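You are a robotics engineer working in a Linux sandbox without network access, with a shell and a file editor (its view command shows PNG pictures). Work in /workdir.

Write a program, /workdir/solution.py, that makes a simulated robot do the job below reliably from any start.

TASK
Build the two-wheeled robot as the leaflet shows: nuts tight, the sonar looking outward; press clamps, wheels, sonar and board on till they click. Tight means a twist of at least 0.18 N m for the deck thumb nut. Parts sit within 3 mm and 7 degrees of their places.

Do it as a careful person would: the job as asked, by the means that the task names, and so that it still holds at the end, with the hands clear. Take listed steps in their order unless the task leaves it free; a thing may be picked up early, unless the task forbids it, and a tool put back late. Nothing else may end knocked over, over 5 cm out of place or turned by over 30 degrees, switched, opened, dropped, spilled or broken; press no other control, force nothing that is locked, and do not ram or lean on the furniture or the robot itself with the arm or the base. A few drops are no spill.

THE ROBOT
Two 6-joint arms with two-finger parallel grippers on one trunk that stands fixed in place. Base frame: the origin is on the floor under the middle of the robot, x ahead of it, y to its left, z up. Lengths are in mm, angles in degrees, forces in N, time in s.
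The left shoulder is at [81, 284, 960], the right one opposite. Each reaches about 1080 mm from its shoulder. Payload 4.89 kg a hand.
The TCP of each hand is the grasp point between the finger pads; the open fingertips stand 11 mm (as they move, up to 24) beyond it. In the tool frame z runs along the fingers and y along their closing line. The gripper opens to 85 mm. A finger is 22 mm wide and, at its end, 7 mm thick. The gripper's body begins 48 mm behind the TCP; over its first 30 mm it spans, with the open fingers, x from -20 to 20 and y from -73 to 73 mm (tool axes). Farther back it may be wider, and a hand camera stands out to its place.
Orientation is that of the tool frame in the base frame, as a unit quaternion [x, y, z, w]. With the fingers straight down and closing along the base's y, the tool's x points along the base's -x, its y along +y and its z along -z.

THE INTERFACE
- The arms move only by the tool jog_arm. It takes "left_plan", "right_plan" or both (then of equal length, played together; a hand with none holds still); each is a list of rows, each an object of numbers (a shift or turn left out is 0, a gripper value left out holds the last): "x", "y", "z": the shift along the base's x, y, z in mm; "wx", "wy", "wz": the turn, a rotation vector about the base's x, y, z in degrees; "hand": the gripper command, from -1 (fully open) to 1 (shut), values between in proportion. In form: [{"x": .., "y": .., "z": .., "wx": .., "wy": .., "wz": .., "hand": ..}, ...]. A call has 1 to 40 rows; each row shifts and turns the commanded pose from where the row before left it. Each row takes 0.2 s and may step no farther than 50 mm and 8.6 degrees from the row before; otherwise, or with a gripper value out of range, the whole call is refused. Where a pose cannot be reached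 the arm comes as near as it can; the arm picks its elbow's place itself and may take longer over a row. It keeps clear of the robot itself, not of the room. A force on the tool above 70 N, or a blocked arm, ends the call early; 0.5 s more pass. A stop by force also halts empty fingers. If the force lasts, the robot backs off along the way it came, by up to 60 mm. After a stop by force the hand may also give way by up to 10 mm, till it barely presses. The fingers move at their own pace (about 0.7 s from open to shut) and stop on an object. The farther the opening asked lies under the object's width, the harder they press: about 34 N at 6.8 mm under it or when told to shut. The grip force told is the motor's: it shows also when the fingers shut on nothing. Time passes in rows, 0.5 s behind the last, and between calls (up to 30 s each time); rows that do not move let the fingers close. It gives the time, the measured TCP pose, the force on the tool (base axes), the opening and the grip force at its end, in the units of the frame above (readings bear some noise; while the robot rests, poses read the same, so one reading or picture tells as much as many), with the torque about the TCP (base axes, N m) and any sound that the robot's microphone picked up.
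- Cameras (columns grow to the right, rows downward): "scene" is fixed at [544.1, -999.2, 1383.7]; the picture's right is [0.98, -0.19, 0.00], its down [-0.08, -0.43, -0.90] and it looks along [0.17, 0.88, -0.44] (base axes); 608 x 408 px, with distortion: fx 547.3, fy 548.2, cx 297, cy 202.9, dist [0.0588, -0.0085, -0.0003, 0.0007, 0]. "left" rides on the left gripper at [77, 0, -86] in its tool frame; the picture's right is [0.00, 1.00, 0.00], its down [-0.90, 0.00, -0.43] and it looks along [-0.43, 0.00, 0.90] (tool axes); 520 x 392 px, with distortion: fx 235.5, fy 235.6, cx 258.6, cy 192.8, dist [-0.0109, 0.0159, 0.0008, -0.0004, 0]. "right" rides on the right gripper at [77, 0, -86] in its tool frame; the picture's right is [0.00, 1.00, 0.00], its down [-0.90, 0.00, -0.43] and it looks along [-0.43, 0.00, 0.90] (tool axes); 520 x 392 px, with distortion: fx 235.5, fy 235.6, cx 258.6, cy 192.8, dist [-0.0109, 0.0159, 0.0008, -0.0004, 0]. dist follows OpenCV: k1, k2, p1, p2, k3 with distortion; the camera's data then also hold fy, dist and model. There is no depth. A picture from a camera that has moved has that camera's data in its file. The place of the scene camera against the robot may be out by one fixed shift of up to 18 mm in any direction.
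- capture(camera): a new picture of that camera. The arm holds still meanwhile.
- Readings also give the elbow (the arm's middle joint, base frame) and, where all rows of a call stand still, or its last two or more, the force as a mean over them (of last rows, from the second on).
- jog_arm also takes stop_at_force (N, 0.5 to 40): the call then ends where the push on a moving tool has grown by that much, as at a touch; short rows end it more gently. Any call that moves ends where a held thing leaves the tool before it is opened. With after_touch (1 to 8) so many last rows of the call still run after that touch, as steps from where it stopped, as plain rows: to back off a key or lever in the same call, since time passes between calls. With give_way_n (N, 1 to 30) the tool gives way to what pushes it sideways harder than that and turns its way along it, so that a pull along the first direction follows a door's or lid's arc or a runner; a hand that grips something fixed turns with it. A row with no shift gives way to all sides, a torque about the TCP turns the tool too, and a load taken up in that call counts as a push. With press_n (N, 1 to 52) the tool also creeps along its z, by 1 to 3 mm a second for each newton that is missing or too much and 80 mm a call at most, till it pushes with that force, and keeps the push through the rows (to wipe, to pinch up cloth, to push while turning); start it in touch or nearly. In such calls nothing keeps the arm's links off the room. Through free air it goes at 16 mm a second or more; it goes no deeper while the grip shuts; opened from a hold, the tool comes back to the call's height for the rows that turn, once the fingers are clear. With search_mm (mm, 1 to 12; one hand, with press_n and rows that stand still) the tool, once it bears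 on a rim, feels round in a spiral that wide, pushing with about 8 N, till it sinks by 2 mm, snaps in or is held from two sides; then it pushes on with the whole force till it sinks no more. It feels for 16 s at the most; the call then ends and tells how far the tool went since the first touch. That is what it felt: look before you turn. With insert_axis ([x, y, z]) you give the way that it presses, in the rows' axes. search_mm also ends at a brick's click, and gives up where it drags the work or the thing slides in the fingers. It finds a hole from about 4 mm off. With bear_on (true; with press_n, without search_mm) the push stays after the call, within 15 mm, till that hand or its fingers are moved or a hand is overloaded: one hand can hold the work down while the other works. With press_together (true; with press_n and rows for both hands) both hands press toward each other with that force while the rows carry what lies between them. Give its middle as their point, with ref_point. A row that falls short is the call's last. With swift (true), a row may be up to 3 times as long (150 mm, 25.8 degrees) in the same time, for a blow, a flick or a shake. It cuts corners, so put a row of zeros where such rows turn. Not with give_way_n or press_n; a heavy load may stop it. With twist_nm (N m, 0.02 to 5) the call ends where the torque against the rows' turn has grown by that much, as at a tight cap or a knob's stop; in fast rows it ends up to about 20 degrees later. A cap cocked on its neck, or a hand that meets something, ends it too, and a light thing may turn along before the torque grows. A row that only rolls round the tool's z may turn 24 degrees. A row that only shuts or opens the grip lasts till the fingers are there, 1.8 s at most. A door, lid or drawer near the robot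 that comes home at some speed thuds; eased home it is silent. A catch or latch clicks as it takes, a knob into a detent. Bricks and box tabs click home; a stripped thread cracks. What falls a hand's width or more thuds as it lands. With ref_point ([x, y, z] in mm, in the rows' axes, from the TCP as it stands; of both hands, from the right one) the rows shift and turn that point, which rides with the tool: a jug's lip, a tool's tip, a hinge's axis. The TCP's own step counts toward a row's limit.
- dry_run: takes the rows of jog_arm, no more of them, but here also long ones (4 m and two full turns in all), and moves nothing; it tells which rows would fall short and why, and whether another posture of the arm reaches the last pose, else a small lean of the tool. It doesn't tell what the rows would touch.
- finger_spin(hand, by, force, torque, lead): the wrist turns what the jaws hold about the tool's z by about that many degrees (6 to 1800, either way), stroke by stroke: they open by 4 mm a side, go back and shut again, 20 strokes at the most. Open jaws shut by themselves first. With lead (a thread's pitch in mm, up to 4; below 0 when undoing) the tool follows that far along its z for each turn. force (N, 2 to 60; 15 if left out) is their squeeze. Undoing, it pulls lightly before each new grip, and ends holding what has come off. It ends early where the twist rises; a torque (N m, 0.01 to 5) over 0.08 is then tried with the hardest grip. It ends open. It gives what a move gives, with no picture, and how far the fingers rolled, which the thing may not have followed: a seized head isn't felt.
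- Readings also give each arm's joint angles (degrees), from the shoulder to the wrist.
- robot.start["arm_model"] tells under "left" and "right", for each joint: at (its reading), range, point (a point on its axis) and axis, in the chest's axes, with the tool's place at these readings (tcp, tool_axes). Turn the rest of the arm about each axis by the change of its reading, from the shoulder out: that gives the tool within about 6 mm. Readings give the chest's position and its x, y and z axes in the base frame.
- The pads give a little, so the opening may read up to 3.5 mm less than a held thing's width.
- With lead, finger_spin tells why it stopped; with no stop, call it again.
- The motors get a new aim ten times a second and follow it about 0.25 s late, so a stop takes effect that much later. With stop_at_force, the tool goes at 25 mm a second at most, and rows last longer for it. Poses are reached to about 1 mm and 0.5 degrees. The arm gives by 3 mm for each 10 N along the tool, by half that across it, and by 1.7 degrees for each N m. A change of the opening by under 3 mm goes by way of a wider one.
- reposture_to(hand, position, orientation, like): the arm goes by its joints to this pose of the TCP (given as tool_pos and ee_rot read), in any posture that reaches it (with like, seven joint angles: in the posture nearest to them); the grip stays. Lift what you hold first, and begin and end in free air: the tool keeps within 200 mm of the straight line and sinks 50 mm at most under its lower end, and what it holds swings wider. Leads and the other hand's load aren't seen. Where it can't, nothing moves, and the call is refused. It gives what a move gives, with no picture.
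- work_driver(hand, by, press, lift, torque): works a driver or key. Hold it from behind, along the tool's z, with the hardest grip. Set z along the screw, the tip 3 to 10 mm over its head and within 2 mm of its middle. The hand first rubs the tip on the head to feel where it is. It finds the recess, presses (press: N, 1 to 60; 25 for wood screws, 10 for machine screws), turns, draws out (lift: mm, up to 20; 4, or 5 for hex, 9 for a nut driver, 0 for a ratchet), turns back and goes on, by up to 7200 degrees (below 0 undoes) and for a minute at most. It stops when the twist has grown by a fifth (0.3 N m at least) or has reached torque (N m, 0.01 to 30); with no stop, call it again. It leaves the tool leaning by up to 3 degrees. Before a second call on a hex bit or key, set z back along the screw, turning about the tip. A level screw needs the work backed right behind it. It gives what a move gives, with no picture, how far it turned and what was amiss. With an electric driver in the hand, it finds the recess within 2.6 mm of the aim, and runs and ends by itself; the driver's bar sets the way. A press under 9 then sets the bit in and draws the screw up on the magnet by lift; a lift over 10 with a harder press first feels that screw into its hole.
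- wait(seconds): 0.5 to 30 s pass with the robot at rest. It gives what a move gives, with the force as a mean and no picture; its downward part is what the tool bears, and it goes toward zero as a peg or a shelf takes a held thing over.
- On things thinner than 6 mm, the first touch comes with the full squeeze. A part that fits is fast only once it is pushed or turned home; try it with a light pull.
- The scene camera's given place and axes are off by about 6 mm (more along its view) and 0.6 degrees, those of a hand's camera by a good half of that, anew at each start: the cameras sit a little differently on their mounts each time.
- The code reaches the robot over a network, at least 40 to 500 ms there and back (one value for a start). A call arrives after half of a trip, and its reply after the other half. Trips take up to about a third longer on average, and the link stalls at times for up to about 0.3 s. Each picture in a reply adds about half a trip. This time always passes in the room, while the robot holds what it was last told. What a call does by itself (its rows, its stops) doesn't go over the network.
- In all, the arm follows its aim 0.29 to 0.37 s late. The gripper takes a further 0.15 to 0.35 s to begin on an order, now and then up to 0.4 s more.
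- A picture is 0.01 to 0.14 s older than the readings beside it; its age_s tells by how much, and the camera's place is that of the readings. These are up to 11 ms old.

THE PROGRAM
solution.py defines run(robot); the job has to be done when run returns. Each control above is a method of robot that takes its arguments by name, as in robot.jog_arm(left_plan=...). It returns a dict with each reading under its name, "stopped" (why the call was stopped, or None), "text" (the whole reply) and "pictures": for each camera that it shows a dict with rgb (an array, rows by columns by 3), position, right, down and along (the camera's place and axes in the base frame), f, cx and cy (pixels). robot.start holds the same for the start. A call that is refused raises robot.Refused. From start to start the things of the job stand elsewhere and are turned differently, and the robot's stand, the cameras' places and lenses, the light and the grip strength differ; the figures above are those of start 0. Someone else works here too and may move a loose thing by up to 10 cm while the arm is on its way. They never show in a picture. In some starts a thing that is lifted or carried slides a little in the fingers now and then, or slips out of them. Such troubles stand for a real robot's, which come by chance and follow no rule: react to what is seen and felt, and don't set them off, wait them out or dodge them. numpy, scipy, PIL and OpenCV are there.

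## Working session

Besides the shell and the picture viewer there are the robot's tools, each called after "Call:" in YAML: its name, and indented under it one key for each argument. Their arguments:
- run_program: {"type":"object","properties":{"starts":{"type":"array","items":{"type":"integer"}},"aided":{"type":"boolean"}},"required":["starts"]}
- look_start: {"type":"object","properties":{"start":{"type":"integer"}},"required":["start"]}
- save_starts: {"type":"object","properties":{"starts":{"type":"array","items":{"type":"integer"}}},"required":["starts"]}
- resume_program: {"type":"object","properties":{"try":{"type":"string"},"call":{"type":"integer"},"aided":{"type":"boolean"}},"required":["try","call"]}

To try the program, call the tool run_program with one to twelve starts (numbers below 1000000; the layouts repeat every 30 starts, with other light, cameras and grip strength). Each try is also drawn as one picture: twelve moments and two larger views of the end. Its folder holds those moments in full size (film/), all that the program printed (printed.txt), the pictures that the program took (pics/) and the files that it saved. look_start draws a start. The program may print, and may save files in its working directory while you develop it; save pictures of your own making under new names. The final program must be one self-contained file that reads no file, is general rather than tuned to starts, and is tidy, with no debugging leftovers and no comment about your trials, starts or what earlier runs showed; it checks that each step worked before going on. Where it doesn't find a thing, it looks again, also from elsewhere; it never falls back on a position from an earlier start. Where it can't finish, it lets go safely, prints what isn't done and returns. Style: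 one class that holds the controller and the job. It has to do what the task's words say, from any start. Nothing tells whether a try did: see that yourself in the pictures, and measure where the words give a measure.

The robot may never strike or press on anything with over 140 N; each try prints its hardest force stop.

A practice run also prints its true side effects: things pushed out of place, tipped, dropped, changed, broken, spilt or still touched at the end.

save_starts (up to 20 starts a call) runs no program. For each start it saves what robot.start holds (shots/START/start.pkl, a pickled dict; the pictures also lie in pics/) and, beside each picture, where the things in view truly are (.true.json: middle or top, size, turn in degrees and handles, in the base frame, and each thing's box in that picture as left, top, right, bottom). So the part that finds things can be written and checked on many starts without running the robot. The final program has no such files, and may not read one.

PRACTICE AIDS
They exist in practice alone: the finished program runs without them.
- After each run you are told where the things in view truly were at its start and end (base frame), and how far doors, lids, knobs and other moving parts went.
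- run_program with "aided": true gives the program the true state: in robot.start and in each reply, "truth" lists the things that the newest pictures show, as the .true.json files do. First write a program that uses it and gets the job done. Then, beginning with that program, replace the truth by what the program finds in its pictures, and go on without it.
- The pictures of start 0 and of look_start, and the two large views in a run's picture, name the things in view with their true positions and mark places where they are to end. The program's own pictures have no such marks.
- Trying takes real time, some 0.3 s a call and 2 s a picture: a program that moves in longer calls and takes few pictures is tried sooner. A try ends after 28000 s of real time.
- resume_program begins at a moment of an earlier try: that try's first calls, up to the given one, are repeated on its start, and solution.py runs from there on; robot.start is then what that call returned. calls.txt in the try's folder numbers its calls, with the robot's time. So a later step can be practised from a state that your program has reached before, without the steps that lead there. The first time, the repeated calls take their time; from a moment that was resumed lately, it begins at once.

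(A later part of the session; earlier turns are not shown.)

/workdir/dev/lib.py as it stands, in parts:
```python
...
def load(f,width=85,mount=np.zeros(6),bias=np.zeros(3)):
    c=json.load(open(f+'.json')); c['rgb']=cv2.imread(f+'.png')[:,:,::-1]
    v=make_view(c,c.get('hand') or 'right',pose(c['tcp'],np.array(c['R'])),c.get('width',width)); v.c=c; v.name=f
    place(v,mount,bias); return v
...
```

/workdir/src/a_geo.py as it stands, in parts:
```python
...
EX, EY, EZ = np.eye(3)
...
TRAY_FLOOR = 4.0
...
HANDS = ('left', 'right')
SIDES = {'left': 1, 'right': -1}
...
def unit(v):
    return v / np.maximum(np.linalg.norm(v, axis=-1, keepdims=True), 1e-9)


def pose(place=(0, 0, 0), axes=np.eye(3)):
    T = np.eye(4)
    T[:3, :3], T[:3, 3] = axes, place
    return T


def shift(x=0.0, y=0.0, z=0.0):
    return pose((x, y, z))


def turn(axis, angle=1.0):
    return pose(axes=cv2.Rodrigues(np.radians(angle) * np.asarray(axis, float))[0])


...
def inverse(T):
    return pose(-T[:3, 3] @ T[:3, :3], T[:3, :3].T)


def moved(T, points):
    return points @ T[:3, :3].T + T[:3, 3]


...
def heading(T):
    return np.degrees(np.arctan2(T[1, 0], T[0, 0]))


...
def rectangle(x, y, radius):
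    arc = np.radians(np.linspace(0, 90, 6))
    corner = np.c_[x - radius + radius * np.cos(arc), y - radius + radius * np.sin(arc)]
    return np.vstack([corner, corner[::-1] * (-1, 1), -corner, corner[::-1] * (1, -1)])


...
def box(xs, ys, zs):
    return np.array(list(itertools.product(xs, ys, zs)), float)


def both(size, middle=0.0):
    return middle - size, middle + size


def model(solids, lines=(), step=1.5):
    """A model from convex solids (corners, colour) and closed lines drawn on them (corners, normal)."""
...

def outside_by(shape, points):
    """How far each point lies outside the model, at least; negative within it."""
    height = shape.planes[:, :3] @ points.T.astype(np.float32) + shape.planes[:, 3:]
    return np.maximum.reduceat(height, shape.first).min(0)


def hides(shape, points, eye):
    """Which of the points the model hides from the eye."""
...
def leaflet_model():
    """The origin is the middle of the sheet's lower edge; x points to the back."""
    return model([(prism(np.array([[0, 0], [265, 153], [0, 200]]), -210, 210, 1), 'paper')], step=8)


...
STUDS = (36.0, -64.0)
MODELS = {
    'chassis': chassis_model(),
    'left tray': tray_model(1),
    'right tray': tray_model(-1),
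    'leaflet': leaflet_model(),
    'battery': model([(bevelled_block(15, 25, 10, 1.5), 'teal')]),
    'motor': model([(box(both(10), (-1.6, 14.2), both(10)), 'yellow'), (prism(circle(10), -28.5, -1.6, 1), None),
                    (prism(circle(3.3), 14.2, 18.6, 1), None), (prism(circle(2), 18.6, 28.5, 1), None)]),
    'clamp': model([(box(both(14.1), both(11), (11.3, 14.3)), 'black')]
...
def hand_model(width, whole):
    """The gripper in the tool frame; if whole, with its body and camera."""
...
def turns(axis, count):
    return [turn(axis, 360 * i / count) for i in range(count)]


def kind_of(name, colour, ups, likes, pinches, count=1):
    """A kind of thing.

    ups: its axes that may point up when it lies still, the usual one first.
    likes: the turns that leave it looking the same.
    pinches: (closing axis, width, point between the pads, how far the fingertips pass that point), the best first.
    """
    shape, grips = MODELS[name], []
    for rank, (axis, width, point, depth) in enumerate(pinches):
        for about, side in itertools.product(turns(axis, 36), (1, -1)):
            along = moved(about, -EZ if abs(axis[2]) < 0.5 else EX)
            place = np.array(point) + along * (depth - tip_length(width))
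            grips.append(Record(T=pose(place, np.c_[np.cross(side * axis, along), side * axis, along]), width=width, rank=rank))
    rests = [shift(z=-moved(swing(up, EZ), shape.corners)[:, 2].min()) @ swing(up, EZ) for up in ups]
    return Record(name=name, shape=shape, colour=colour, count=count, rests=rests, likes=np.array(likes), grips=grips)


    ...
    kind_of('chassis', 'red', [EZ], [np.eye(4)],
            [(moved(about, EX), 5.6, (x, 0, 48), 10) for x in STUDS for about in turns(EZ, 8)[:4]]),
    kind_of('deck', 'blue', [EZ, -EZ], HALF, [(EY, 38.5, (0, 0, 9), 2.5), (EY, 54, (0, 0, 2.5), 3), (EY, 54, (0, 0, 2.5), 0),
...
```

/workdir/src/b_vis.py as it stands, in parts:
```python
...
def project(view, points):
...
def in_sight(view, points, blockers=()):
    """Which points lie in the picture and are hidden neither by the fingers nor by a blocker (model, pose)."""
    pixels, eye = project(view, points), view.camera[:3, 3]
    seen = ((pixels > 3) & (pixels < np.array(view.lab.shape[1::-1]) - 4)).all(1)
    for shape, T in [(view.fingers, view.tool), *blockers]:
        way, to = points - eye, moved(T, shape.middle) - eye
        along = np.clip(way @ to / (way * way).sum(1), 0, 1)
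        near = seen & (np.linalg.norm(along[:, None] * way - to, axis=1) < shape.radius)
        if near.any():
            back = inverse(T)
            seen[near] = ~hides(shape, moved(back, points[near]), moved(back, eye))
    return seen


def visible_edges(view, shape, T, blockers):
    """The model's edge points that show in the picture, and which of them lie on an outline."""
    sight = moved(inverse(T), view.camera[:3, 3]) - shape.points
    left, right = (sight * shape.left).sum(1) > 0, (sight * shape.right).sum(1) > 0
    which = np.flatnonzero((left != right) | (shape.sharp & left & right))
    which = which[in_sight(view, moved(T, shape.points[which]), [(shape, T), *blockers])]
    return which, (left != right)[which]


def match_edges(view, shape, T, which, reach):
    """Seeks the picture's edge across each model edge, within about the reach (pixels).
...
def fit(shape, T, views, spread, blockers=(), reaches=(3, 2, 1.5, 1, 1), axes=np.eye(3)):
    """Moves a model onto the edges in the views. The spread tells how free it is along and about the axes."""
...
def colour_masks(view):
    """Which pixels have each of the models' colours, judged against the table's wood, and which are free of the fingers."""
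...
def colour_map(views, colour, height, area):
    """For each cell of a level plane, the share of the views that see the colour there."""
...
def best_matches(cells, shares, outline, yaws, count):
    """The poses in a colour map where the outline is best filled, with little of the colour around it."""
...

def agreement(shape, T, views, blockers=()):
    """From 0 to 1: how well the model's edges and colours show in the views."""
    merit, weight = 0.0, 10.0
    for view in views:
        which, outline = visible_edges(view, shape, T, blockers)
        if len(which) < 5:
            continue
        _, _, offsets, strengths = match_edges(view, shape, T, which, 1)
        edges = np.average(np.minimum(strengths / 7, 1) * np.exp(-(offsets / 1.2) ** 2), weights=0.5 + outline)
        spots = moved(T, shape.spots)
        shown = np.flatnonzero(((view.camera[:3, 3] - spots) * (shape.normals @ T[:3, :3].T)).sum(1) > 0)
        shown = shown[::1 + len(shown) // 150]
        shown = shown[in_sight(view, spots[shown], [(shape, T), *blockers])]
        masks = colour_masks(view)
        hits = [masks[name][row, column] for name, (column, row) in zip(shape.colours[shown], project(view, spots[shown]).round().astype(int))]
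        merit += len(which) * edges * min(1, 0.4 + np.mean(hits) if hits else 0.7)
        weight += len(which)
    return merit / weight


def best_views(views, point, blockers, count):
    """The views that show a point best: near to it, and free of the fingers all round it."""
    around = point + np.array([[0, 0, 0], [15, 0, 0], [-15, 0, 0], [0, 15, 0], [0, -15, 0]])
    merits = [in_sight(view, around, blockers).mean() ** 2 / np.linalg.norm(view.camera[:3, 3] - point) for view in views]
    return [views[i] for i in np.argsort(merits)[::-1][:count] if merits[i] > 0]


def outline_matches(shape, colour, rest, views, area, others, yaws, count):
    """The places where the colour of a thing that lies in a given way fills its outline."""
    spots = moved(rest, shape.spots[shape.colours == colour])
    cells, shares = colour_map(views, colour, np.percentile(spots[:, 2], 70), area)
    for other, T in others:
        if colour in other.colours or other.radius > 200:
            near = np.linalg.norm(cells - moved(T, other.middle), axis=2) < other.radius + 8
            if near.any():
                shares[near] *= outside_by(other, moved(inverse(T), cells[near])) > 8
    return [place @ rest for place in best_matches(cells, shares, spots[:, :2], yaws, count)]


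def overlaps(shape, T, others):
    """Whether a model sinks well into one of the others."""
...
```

View /workdir/pics/m.png

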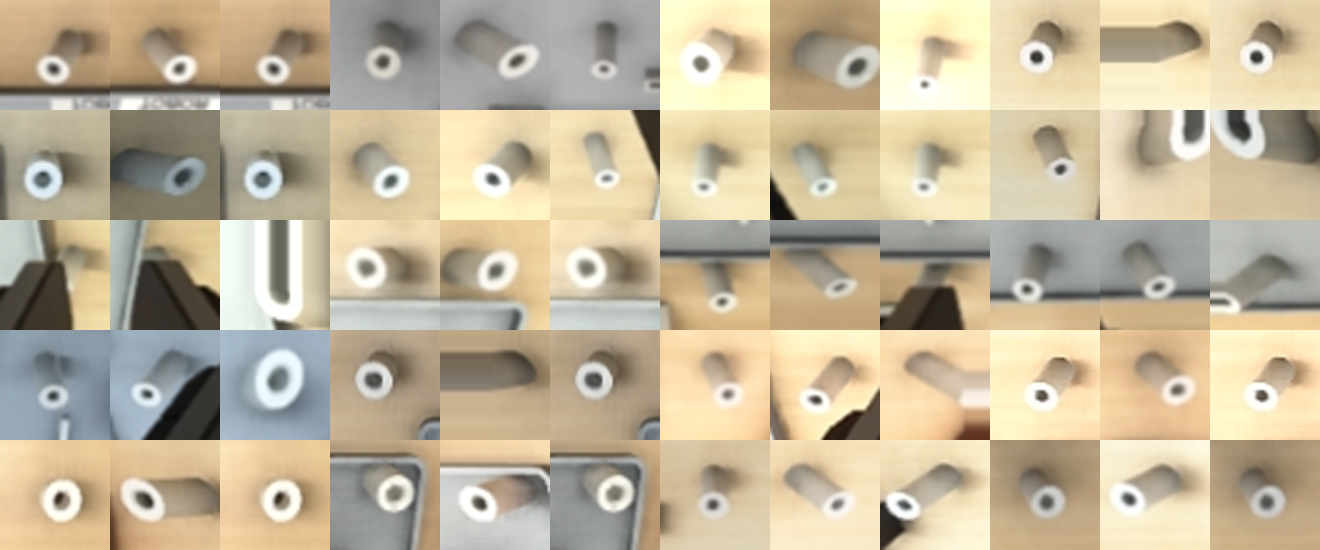

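```bash
cd /workdir; python - <<'E'
s=open('src/b_vis.py').read()
i=s.index('def agreement(')
s=s[:i]+'''def agreement(shape, T, views, blockers=()):
    """From 0 to 1: how well the model's edges and colours show in the views."""
    merit, weight = 0.0, 10.0
    spots, normals = moved(T, shape.spots), shape.normals @ T[:3, :3].T
    lit = (shape.colours != 'white') | (normals[:, 2] > 0.5)
    for view in views:
        which, outline = visible_edges(view, shape, T, blockers)
        if len(which) < 5:
            continue
        _, _, offsets, strengths = match_edges(view, shape, T, which, 1)
        edges = np.average(np.minimum(strengths / 7, 1) * np.exp(-(offsets / 1.2) ** 2), weights=0.5 + outline)
        shown = np.flatnonzero(lit & (((view.camera[:3, 3] - spots) * normals).sum(1) > 0))
        shown = shown[::1 + len(shown) // 150]
        shown = shown[in_sight(view, spots[shown], [body(shape, T), *blockers])]
        masks, pixels = colour_masks(view), project(view, spots[shown]).round().astype(int)
        hits = [masks[name][row, column] for name, (column, row) in zip(shape.colours[shown], pixels)]
        merit += len(which) * edges * min(1, 0.4 + np.mean(hits) if hits else 0.7)
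        weight += len(which)
    return merit / weight


def best_views(views, point, blockers, count):
    """The views that show a point best: near to it, and free of the fingers all round it."""
    around = point + np.array([[0, 0, 0], [15, 0, 0], [-15, 0, 0], [0, 15, 0], [0, -15, 0]])
    merits = [in_sight(view, around, blockers).mean() ** 2 / np.linalg.norm(view.camera[:3, 3] - point) for view in views]
    return [views[i] for i in np.argsort(merits)[::-1][:count] if merits[i] > 0]


def top_spots(shape, colour, T):
    return moved(T, shape.spots[(shape.colours == colour) & (shape.normals @ T[2, :3] > 0.5)])


def free_map(views, colour, height, area, others):
    """A colour map without the places that other things explain."""
    cells, shares = colour_map(views, colour, height, area)
    for other in others:
        near = np.linalg.norm(cells - middle_of(other), axis=2) < other.shape.radius + 8
        if near.any() and (colour in other.shape.colours or other.shape.radius > 200):
            shares[near] *= outside_by(other.shape, moved(inverse(other.T), cells[near])) > 5
    return cells, shares


def overlaps(shape, T, others):
    """Whether a model sinks well into one of the others."""
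    return any(np.mean(outside_by(other.shape, moved(inverse(other.T) @ T, shape.probes)) < -1.5) > 0.1 for other in others)


def candidates(kind, rest, views, area, others, count):
    """Poses of a kind of thing that lies about as in its rest, each with how well it agrees with the views."""
    shape, found = kind.shape, []
    top = top_spots(shape, kind.colour, rest)
    period = 360 // sum((rest @ like @ inverse(rest))[2, 2] > 0.99 for like in kind.likes)
    cells, shares = free_map(views, kind.colour, np.median(top[:, 2]), area, others)
    for place in best_matches(cells, shares, top[:, :2] - top[:, :2].mean(0), range(0, min(period, 180), 15), count):
        near = best_views(views, moved(place, top.mean(0) * EZ), others, 4)
        starts = [place @ turn(EZ, yaw) @ shift(*-top[:, :2].mean(0)) @ rest for yaw in range(0, period, 180 if shape.radius > 50 else 30)]
        rough = [fit(shape, T, near[:3], (5, 5, 3, 3, 3, 12), others, (4, 3, 2)) for T in starts]
        for T in sorted(rough, key=lambda T: -agreement(shape, T, near, others))[:2]:
            T = fit(shape, T, near, (3, 3, 3, 5, 5, 8), others, (3, 2, 2, 1.5, 1, 1))
            if not overlaps(shape, T, others):
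                found.append(Record(T=T, merit=agreement(shape, T, near, others)))
    return found


def flat_fit(shape, T, views, others=(), reaches=(5, 4, 3, 2, 2, 1.5, 1, 1)):
    """Fits a thing that stands flat on the table."""
    T = fit(shape, shift(*T[:2, 3]) @ turn(EZ, heading(T)), views, (9, 9, 1e-3, 1e-3, 1e-3, 6), others, reaches)
    return Record(shape=shape, T=T, merit=agreement(shape, T, views, others))


def find_trays(views, area):
    """The left and the right tray: the best pair that lies side by side."""
    places = best_matches(*colour_map(views, 'grey', TRAY_FLOOR, area), rectangle(125, 110, 1), range(-15, 16, 5), 5)
    left, right = ([flat_fit(MODELS[f'{hand} tray'], T, views) for T in places] for hand in HANDS)
    pairs = [(a, b) for a in left for b in right if a.T[1, 3] - b.T[1, 3] > 300 and abs(a.T[0, 3] - b.T[0, 3]) < 130]
    return max(pairs, key=lambda pair: pair[0].merit + pair[1].merit, default=None)


def find_leaflet(views, middle):
    """The leaflet, which stands behind the middle of the trays."""
    cells, shares = colour_map(views, 'paper', 2, ((middle[0] + 126, middle[0] + 340), both(420, middle[1])))
    shares[0] = 0
    places = best_matches(cells, shares, box((0, 60), both(215), [0])[:, :2], range(-12, 13, 3), 3)
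    fits = [flat_fit(MODELS['leaflet'], T @ shift(x, y), views) for T in places for x in (-10, 4) for y in (-10, 10)]
    return max(fits, key=lambda found: found.merit, default=None)
'''
s=s.replace('''    """Which points lie in the picture and are hidden neither by the fingers nor by a blocker (model, pose)."""''','''    """Which points lie in the picture and are hidden neither by the fingers nor by a blocker."""''')
s=s.replace('''    for shape, T in [(view.fingers, view.tool), *blockers]:
        way, to = points - eye, moved(T, shape.middle) - eye
        along = np.clip(way @ to / (way * way).sum(1), 0, 1)
        near = seen & (np.linalg.norm(along[:, None] * way - to, axis=1) < shape.radius)
        if near.any():
            back = inverse(T)
            seen[near] = ~hides(shape, moved(back, points[near]), moved(back, eye))
''','''    way = points - eye
    for blocker in [body(view.fingers, view.tool), *blockers]:
        to = middle_of(blocker) - eye
        along = np.clip(way @ to / (way * way).sum(1), 0, 1)
        near = seen & (np.linalg.norm(along[:, None] * way - to, axis=1) < blocker.shape.radius)
        if near.any():
            back = inverse(blocker.T)
            seen[near] = ~hides(blocker.shape, moved(back, points[near]), moved(back, eye))
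''')
s=s.replace("[(shape, T), *blockers]","[body(shape, T), *blockers]")
open('src/b_vis.py','w').write(s)
s=open('src/a_geo.py').read()
s=s.replace('''def outside_by(''','''def body(shape, T):
    """A model at a pose."""
    return Record(shape=shape, T=T)


def middle_of(thing):
    return moved(thing.T, thing.shape.middle)


def outside_by(''')
s=s.replace("""    'leaflet': leaflet_model(),
""","""    'leaflet': leaflet_model(),
    'next place': model([(box((0, 260), (315, 760), (0, 330)), None), (box((250, 520), (170, 760), (0, 70)), None)], step=20),
    'work zone': model([(box(both(95), both(62), (2, 70)), None), (box(both(55), both(98), (2, 70)), None)], step=10),
""")
s=s.replace("""    return Record(name=name, shape=shape, colour=colour, count=count, rests=rests, likes=np.array(likes), grips=grips)""",
"""    return Record(name=name, shape=shape, colour=colour, count=count, rests=rests, likes=np.array(likes), grips=grips,
                  tools=np.array(likes) @ np.array([grip.T for grip in grips])[:, None])""")
open('src/a_geo.py','w').write(s)
E
cat > src/c_plan.py <<'E'


# ---------------------------------------------------------------- reach and clearance

def arm_layout(hand, place, along):
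    """For places of the TCP and directions of the fingers: the axis of the wrist's middle joint,
    the end of the forearm, and how far that is from the shoulder."""
    shoulder = np.array([60, 420 * SIDES[hand], 220])
    wrist = place - 242 * along - shoulder
    radius = np.maximum(np.hypot(wrist[..., 0], wrist[..., 1]), 135)
    bearing = np.arctan2(wrist[..., 1], wrist[..., 0]) + SIDES[hand] * np.arcsin(134 / radius)
    normal = np.stack([-np.sin(bearing), np.cos(bearing), 0 * bearing], -1)
    axis = unit(np.cross(along, normal))
    forearm = wrist - 100 * axis + 134 * SIDES[hand] * normal
    return axis, shoulder + forearm, np.linalg.norm(forearm, axis=-1)


def roll_of(hand, T):
    """The angle of the wrist's last joint."""
    axis = arm_layout(hand, T[..., :3, 3], T[..., :3, 2])[0]
    return np.degrees(np.arctan2((axis * T[..., :3, 1]).sum(-1) * -1, (axis * T[..., :3, 0]).sum(-1) * -1))


def tool_at(hand, place, along, roll):
    x = moved(turn(along, -roll), -arm_layout(hand, place, along)[0])
    return pose(place, np.c_[x, np.cross(along, x), along])


def effort(hand, T):
    """How awkward tool poses are for an arm; infinite where it does not reach them."""
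    stretch, roll = arm_layout(hand, T[..., :3, 3], T[..., :3, 2])[2], abs(roll_of(hand, T))
    lean = np.degrees(np.arccos(np.clip(-T[..., 2, 2], -1, 1)))
    reached = (stretch > 240) & (stretch < 803) & (roll < 160) & (lean < 53) & (T[..., 1, 3] * SIDES[hand] > -280)
    return np.where(reached, lean / 20 + np.maximum(stretch - 770, 0) / 40 + stretch / 1000 + (roll / 200) ** 2, np.inf)


def lowest(shape, T):
    return (shape.corners @ T[2, :3]).min() + T[2, 3]


def gap(shape, T, things, enough):
    """The least distance from a model to the table and the things, or what is enough if it is more."""
    least, back = min(enough, lowest(shape, T)), inverse(T)
    if things:
        distances = outside_by(shape, moved(back, np.array([middle_of(thing) for thing in things])))
        for thing, far in zip(things, distances):
            if least > 0 and far < thing.shape.radius + least:
                least = min(least, outside_by(shape, moved(back @ thing.T, thing.shape.probes)).min(),
                            outside_by(thing.shape, moved(inverse(thing.T) @ T, shape.probes)).min())
    return least


def arm_gap(hand, T, things):
    """The least distance from the wrist's joints to the table and the things."""
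    axis, forearm, _ = arm_layout(hand, T[:3, 3], T[:3, 2])
    joints = np.array([forearm, T[:3, 3] - 242 * T[:3, 2] - 100 * axis])
    return min([joints[:, 2].min()] + [outside_by(thing.shape, moved(inverse(thing.T), joints)).min() for thing in things]) - 65


def best_stance(hand, tools, efforts, width, things, spares, bound=np.inf):
    """The cheapest of the tool poses at which the fingers can close on a width, and open by one of the spares."""
    best = None
    for i in np.argsort(efforts):
        T = tools[i]
        if efforts[i] >= bound:
            break
        if gap(hand_model(round(width + 3.5), True), T, things, 2) < 1.1 or arm_gap(hand, T, things) < 10:
            continue
        for rank, spare in enumerate(spares):
            fingers = hand_model(round(width + spare), True)
            cost = efforts[i] + 0.5 * rank + 0.6 * (4 - gap(fingers, shift(z=3) @ T, things, 4))
            if cost < bound and gap(fingers, T, things, 2) >= 1.1:
                best, bound = Record(T=T, like=i, opening=width + spare, cost=cost), cost
    return best


def plan_move(thing, target, others, hands=HANDS):
    """The best hand and grip to take a thing from where it is to a target pose, or None."""
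    kind, options, best, bound = thing.kind, [], None, np.inf
    for hand in hands:
        picks, puts = thing.T @ kind.tools, target @ kind.tools
        for grip, *stances in zip(kind.grips, picks, effort(hand, picks), puts, effort(hand, puts)):
            options.append((grip.cost + stances[1].min() + stances[3].min(), hand, grip, *stances))
    for least, hand, grip, picks, pick_efforts, puts, put_efforts in sorted(options, key=lambda option: option[0]):
        if least >= bound:
            break
        pick = best_stance(hand, picks, pick_efforts, grip.width, [thing, *others], (16, 11, 7), bound - least + pick_efforts.min())
        put = pick and best_stance(hand, puts, put_efforts, grip.width, [body(kind.shape, target), *others], (10, 6), bound - grip.cost - pick.cost)
        if put:
            bound = grip.cost + pick.cost + put.cost
            best = Record(hand=hand, grip=grip, pick=pick, put=put, cost=bound)
    return best
E
sed -i 's/width=width, rank=rank))/width=width, cost=0.5 * rank))/' src/a_geo.py
python - <<'E'
s=open('/workdir/src/a_geo.py').read()
s=s.replace("""            [(moved(about, EX), 5.6, (x, 0, 48), 10) for x in STUDS for about in turns(EZ, 8)[:4]]),""",
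"""            [(moved(about, EX), 5.6, (x, 0, 48), 10) for x in STUDS for about in turns(EZ, 8)[:4]]),""")
open('/workdir/src/a_geo.py','w').write(s)
E
cat > dev/t1.py <<'E'
exec(open('/workdir/dev/lib.py').read())
for s in range(0,30,3):
    d=pickle.load(open(f'shots/{s}/start.pkl','rb'))
    for h in HANDS:
        T=pose(np.array(d[h+'_tool_pos'])-EZ*740,Rotation.from_quat(d[h+'_ee_rot']).as_matrix())
        r=roll_of(h,T); assert abs(tool_at(h,T[:3,3],T[:3,2],r)-T).max()<1e-6
        j=d[h+'_joint angles']; print(h,round(float(r),1),j[6],round(float(arm_layout(h,T[:3,3],T[:3,2])[2])),round(np.sqrt(425**2+392**2+2*425*392*np.cos(np.radians(j[3])))),d['chest position'],end=' | ')
    print()
E
python dev/t1.py
```

```text
left -8.7 -8.7 447 447 [0.1, -0.1, 960.0] | right -22.0 22.0 575 575 [0.1, -0.1, 960.0] | 
left -11.6 -11.6 474 473 [0.2, -0.1, 959.9] | right -5.9 5.9 569 569 [0.2, -0.1, 959.9] | 
left 16.2 16.2 539 539 [-0.1, 0.0, 960.1] | right 11.7 -11.7 516 516 [-0.1, 0.0, 960.1] | 
left 7.3 7.3 526 526 [0.1, -0.2, 960.0] | right 6.8 -6.8 560 560 [0.1, -0.2, 960.0] | 
left -1.5 -1.5 481 480 [-0.0, -0.0, 959.9] | right -1.1 1.1 614 614 [-0.0, -0.0, 959.9] | 
left 11.2 11.2 596 596 [0.1, -0.1, 960.1] | right 0.3 -0.3 537 537 [0.1, -0.1, 960.1] | 
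left 4.4 4.4 617 617 [0.1, -0.2, 960.0] | right 1.5 -1.6 594 594 [0.1, -0.2, 960.0] | 
left 7.3 7.3 558 558 [0.2, -0.1, 959.9] | right -0.7 0.7 629 629 [0.2, -0.1, 959.9] | 
left -1.0 -1.0 519 519 [0.1, 0.0, 959.9] | right -4.2 4.2 582 582 [0.1, 0.0, 959.9] | 
left 2.3 2.3 548 548 [-0.1, 0.1, 959.9] | right -8.9 8.8 579 580 [-0.1, 0.1, 959.9] | 
```

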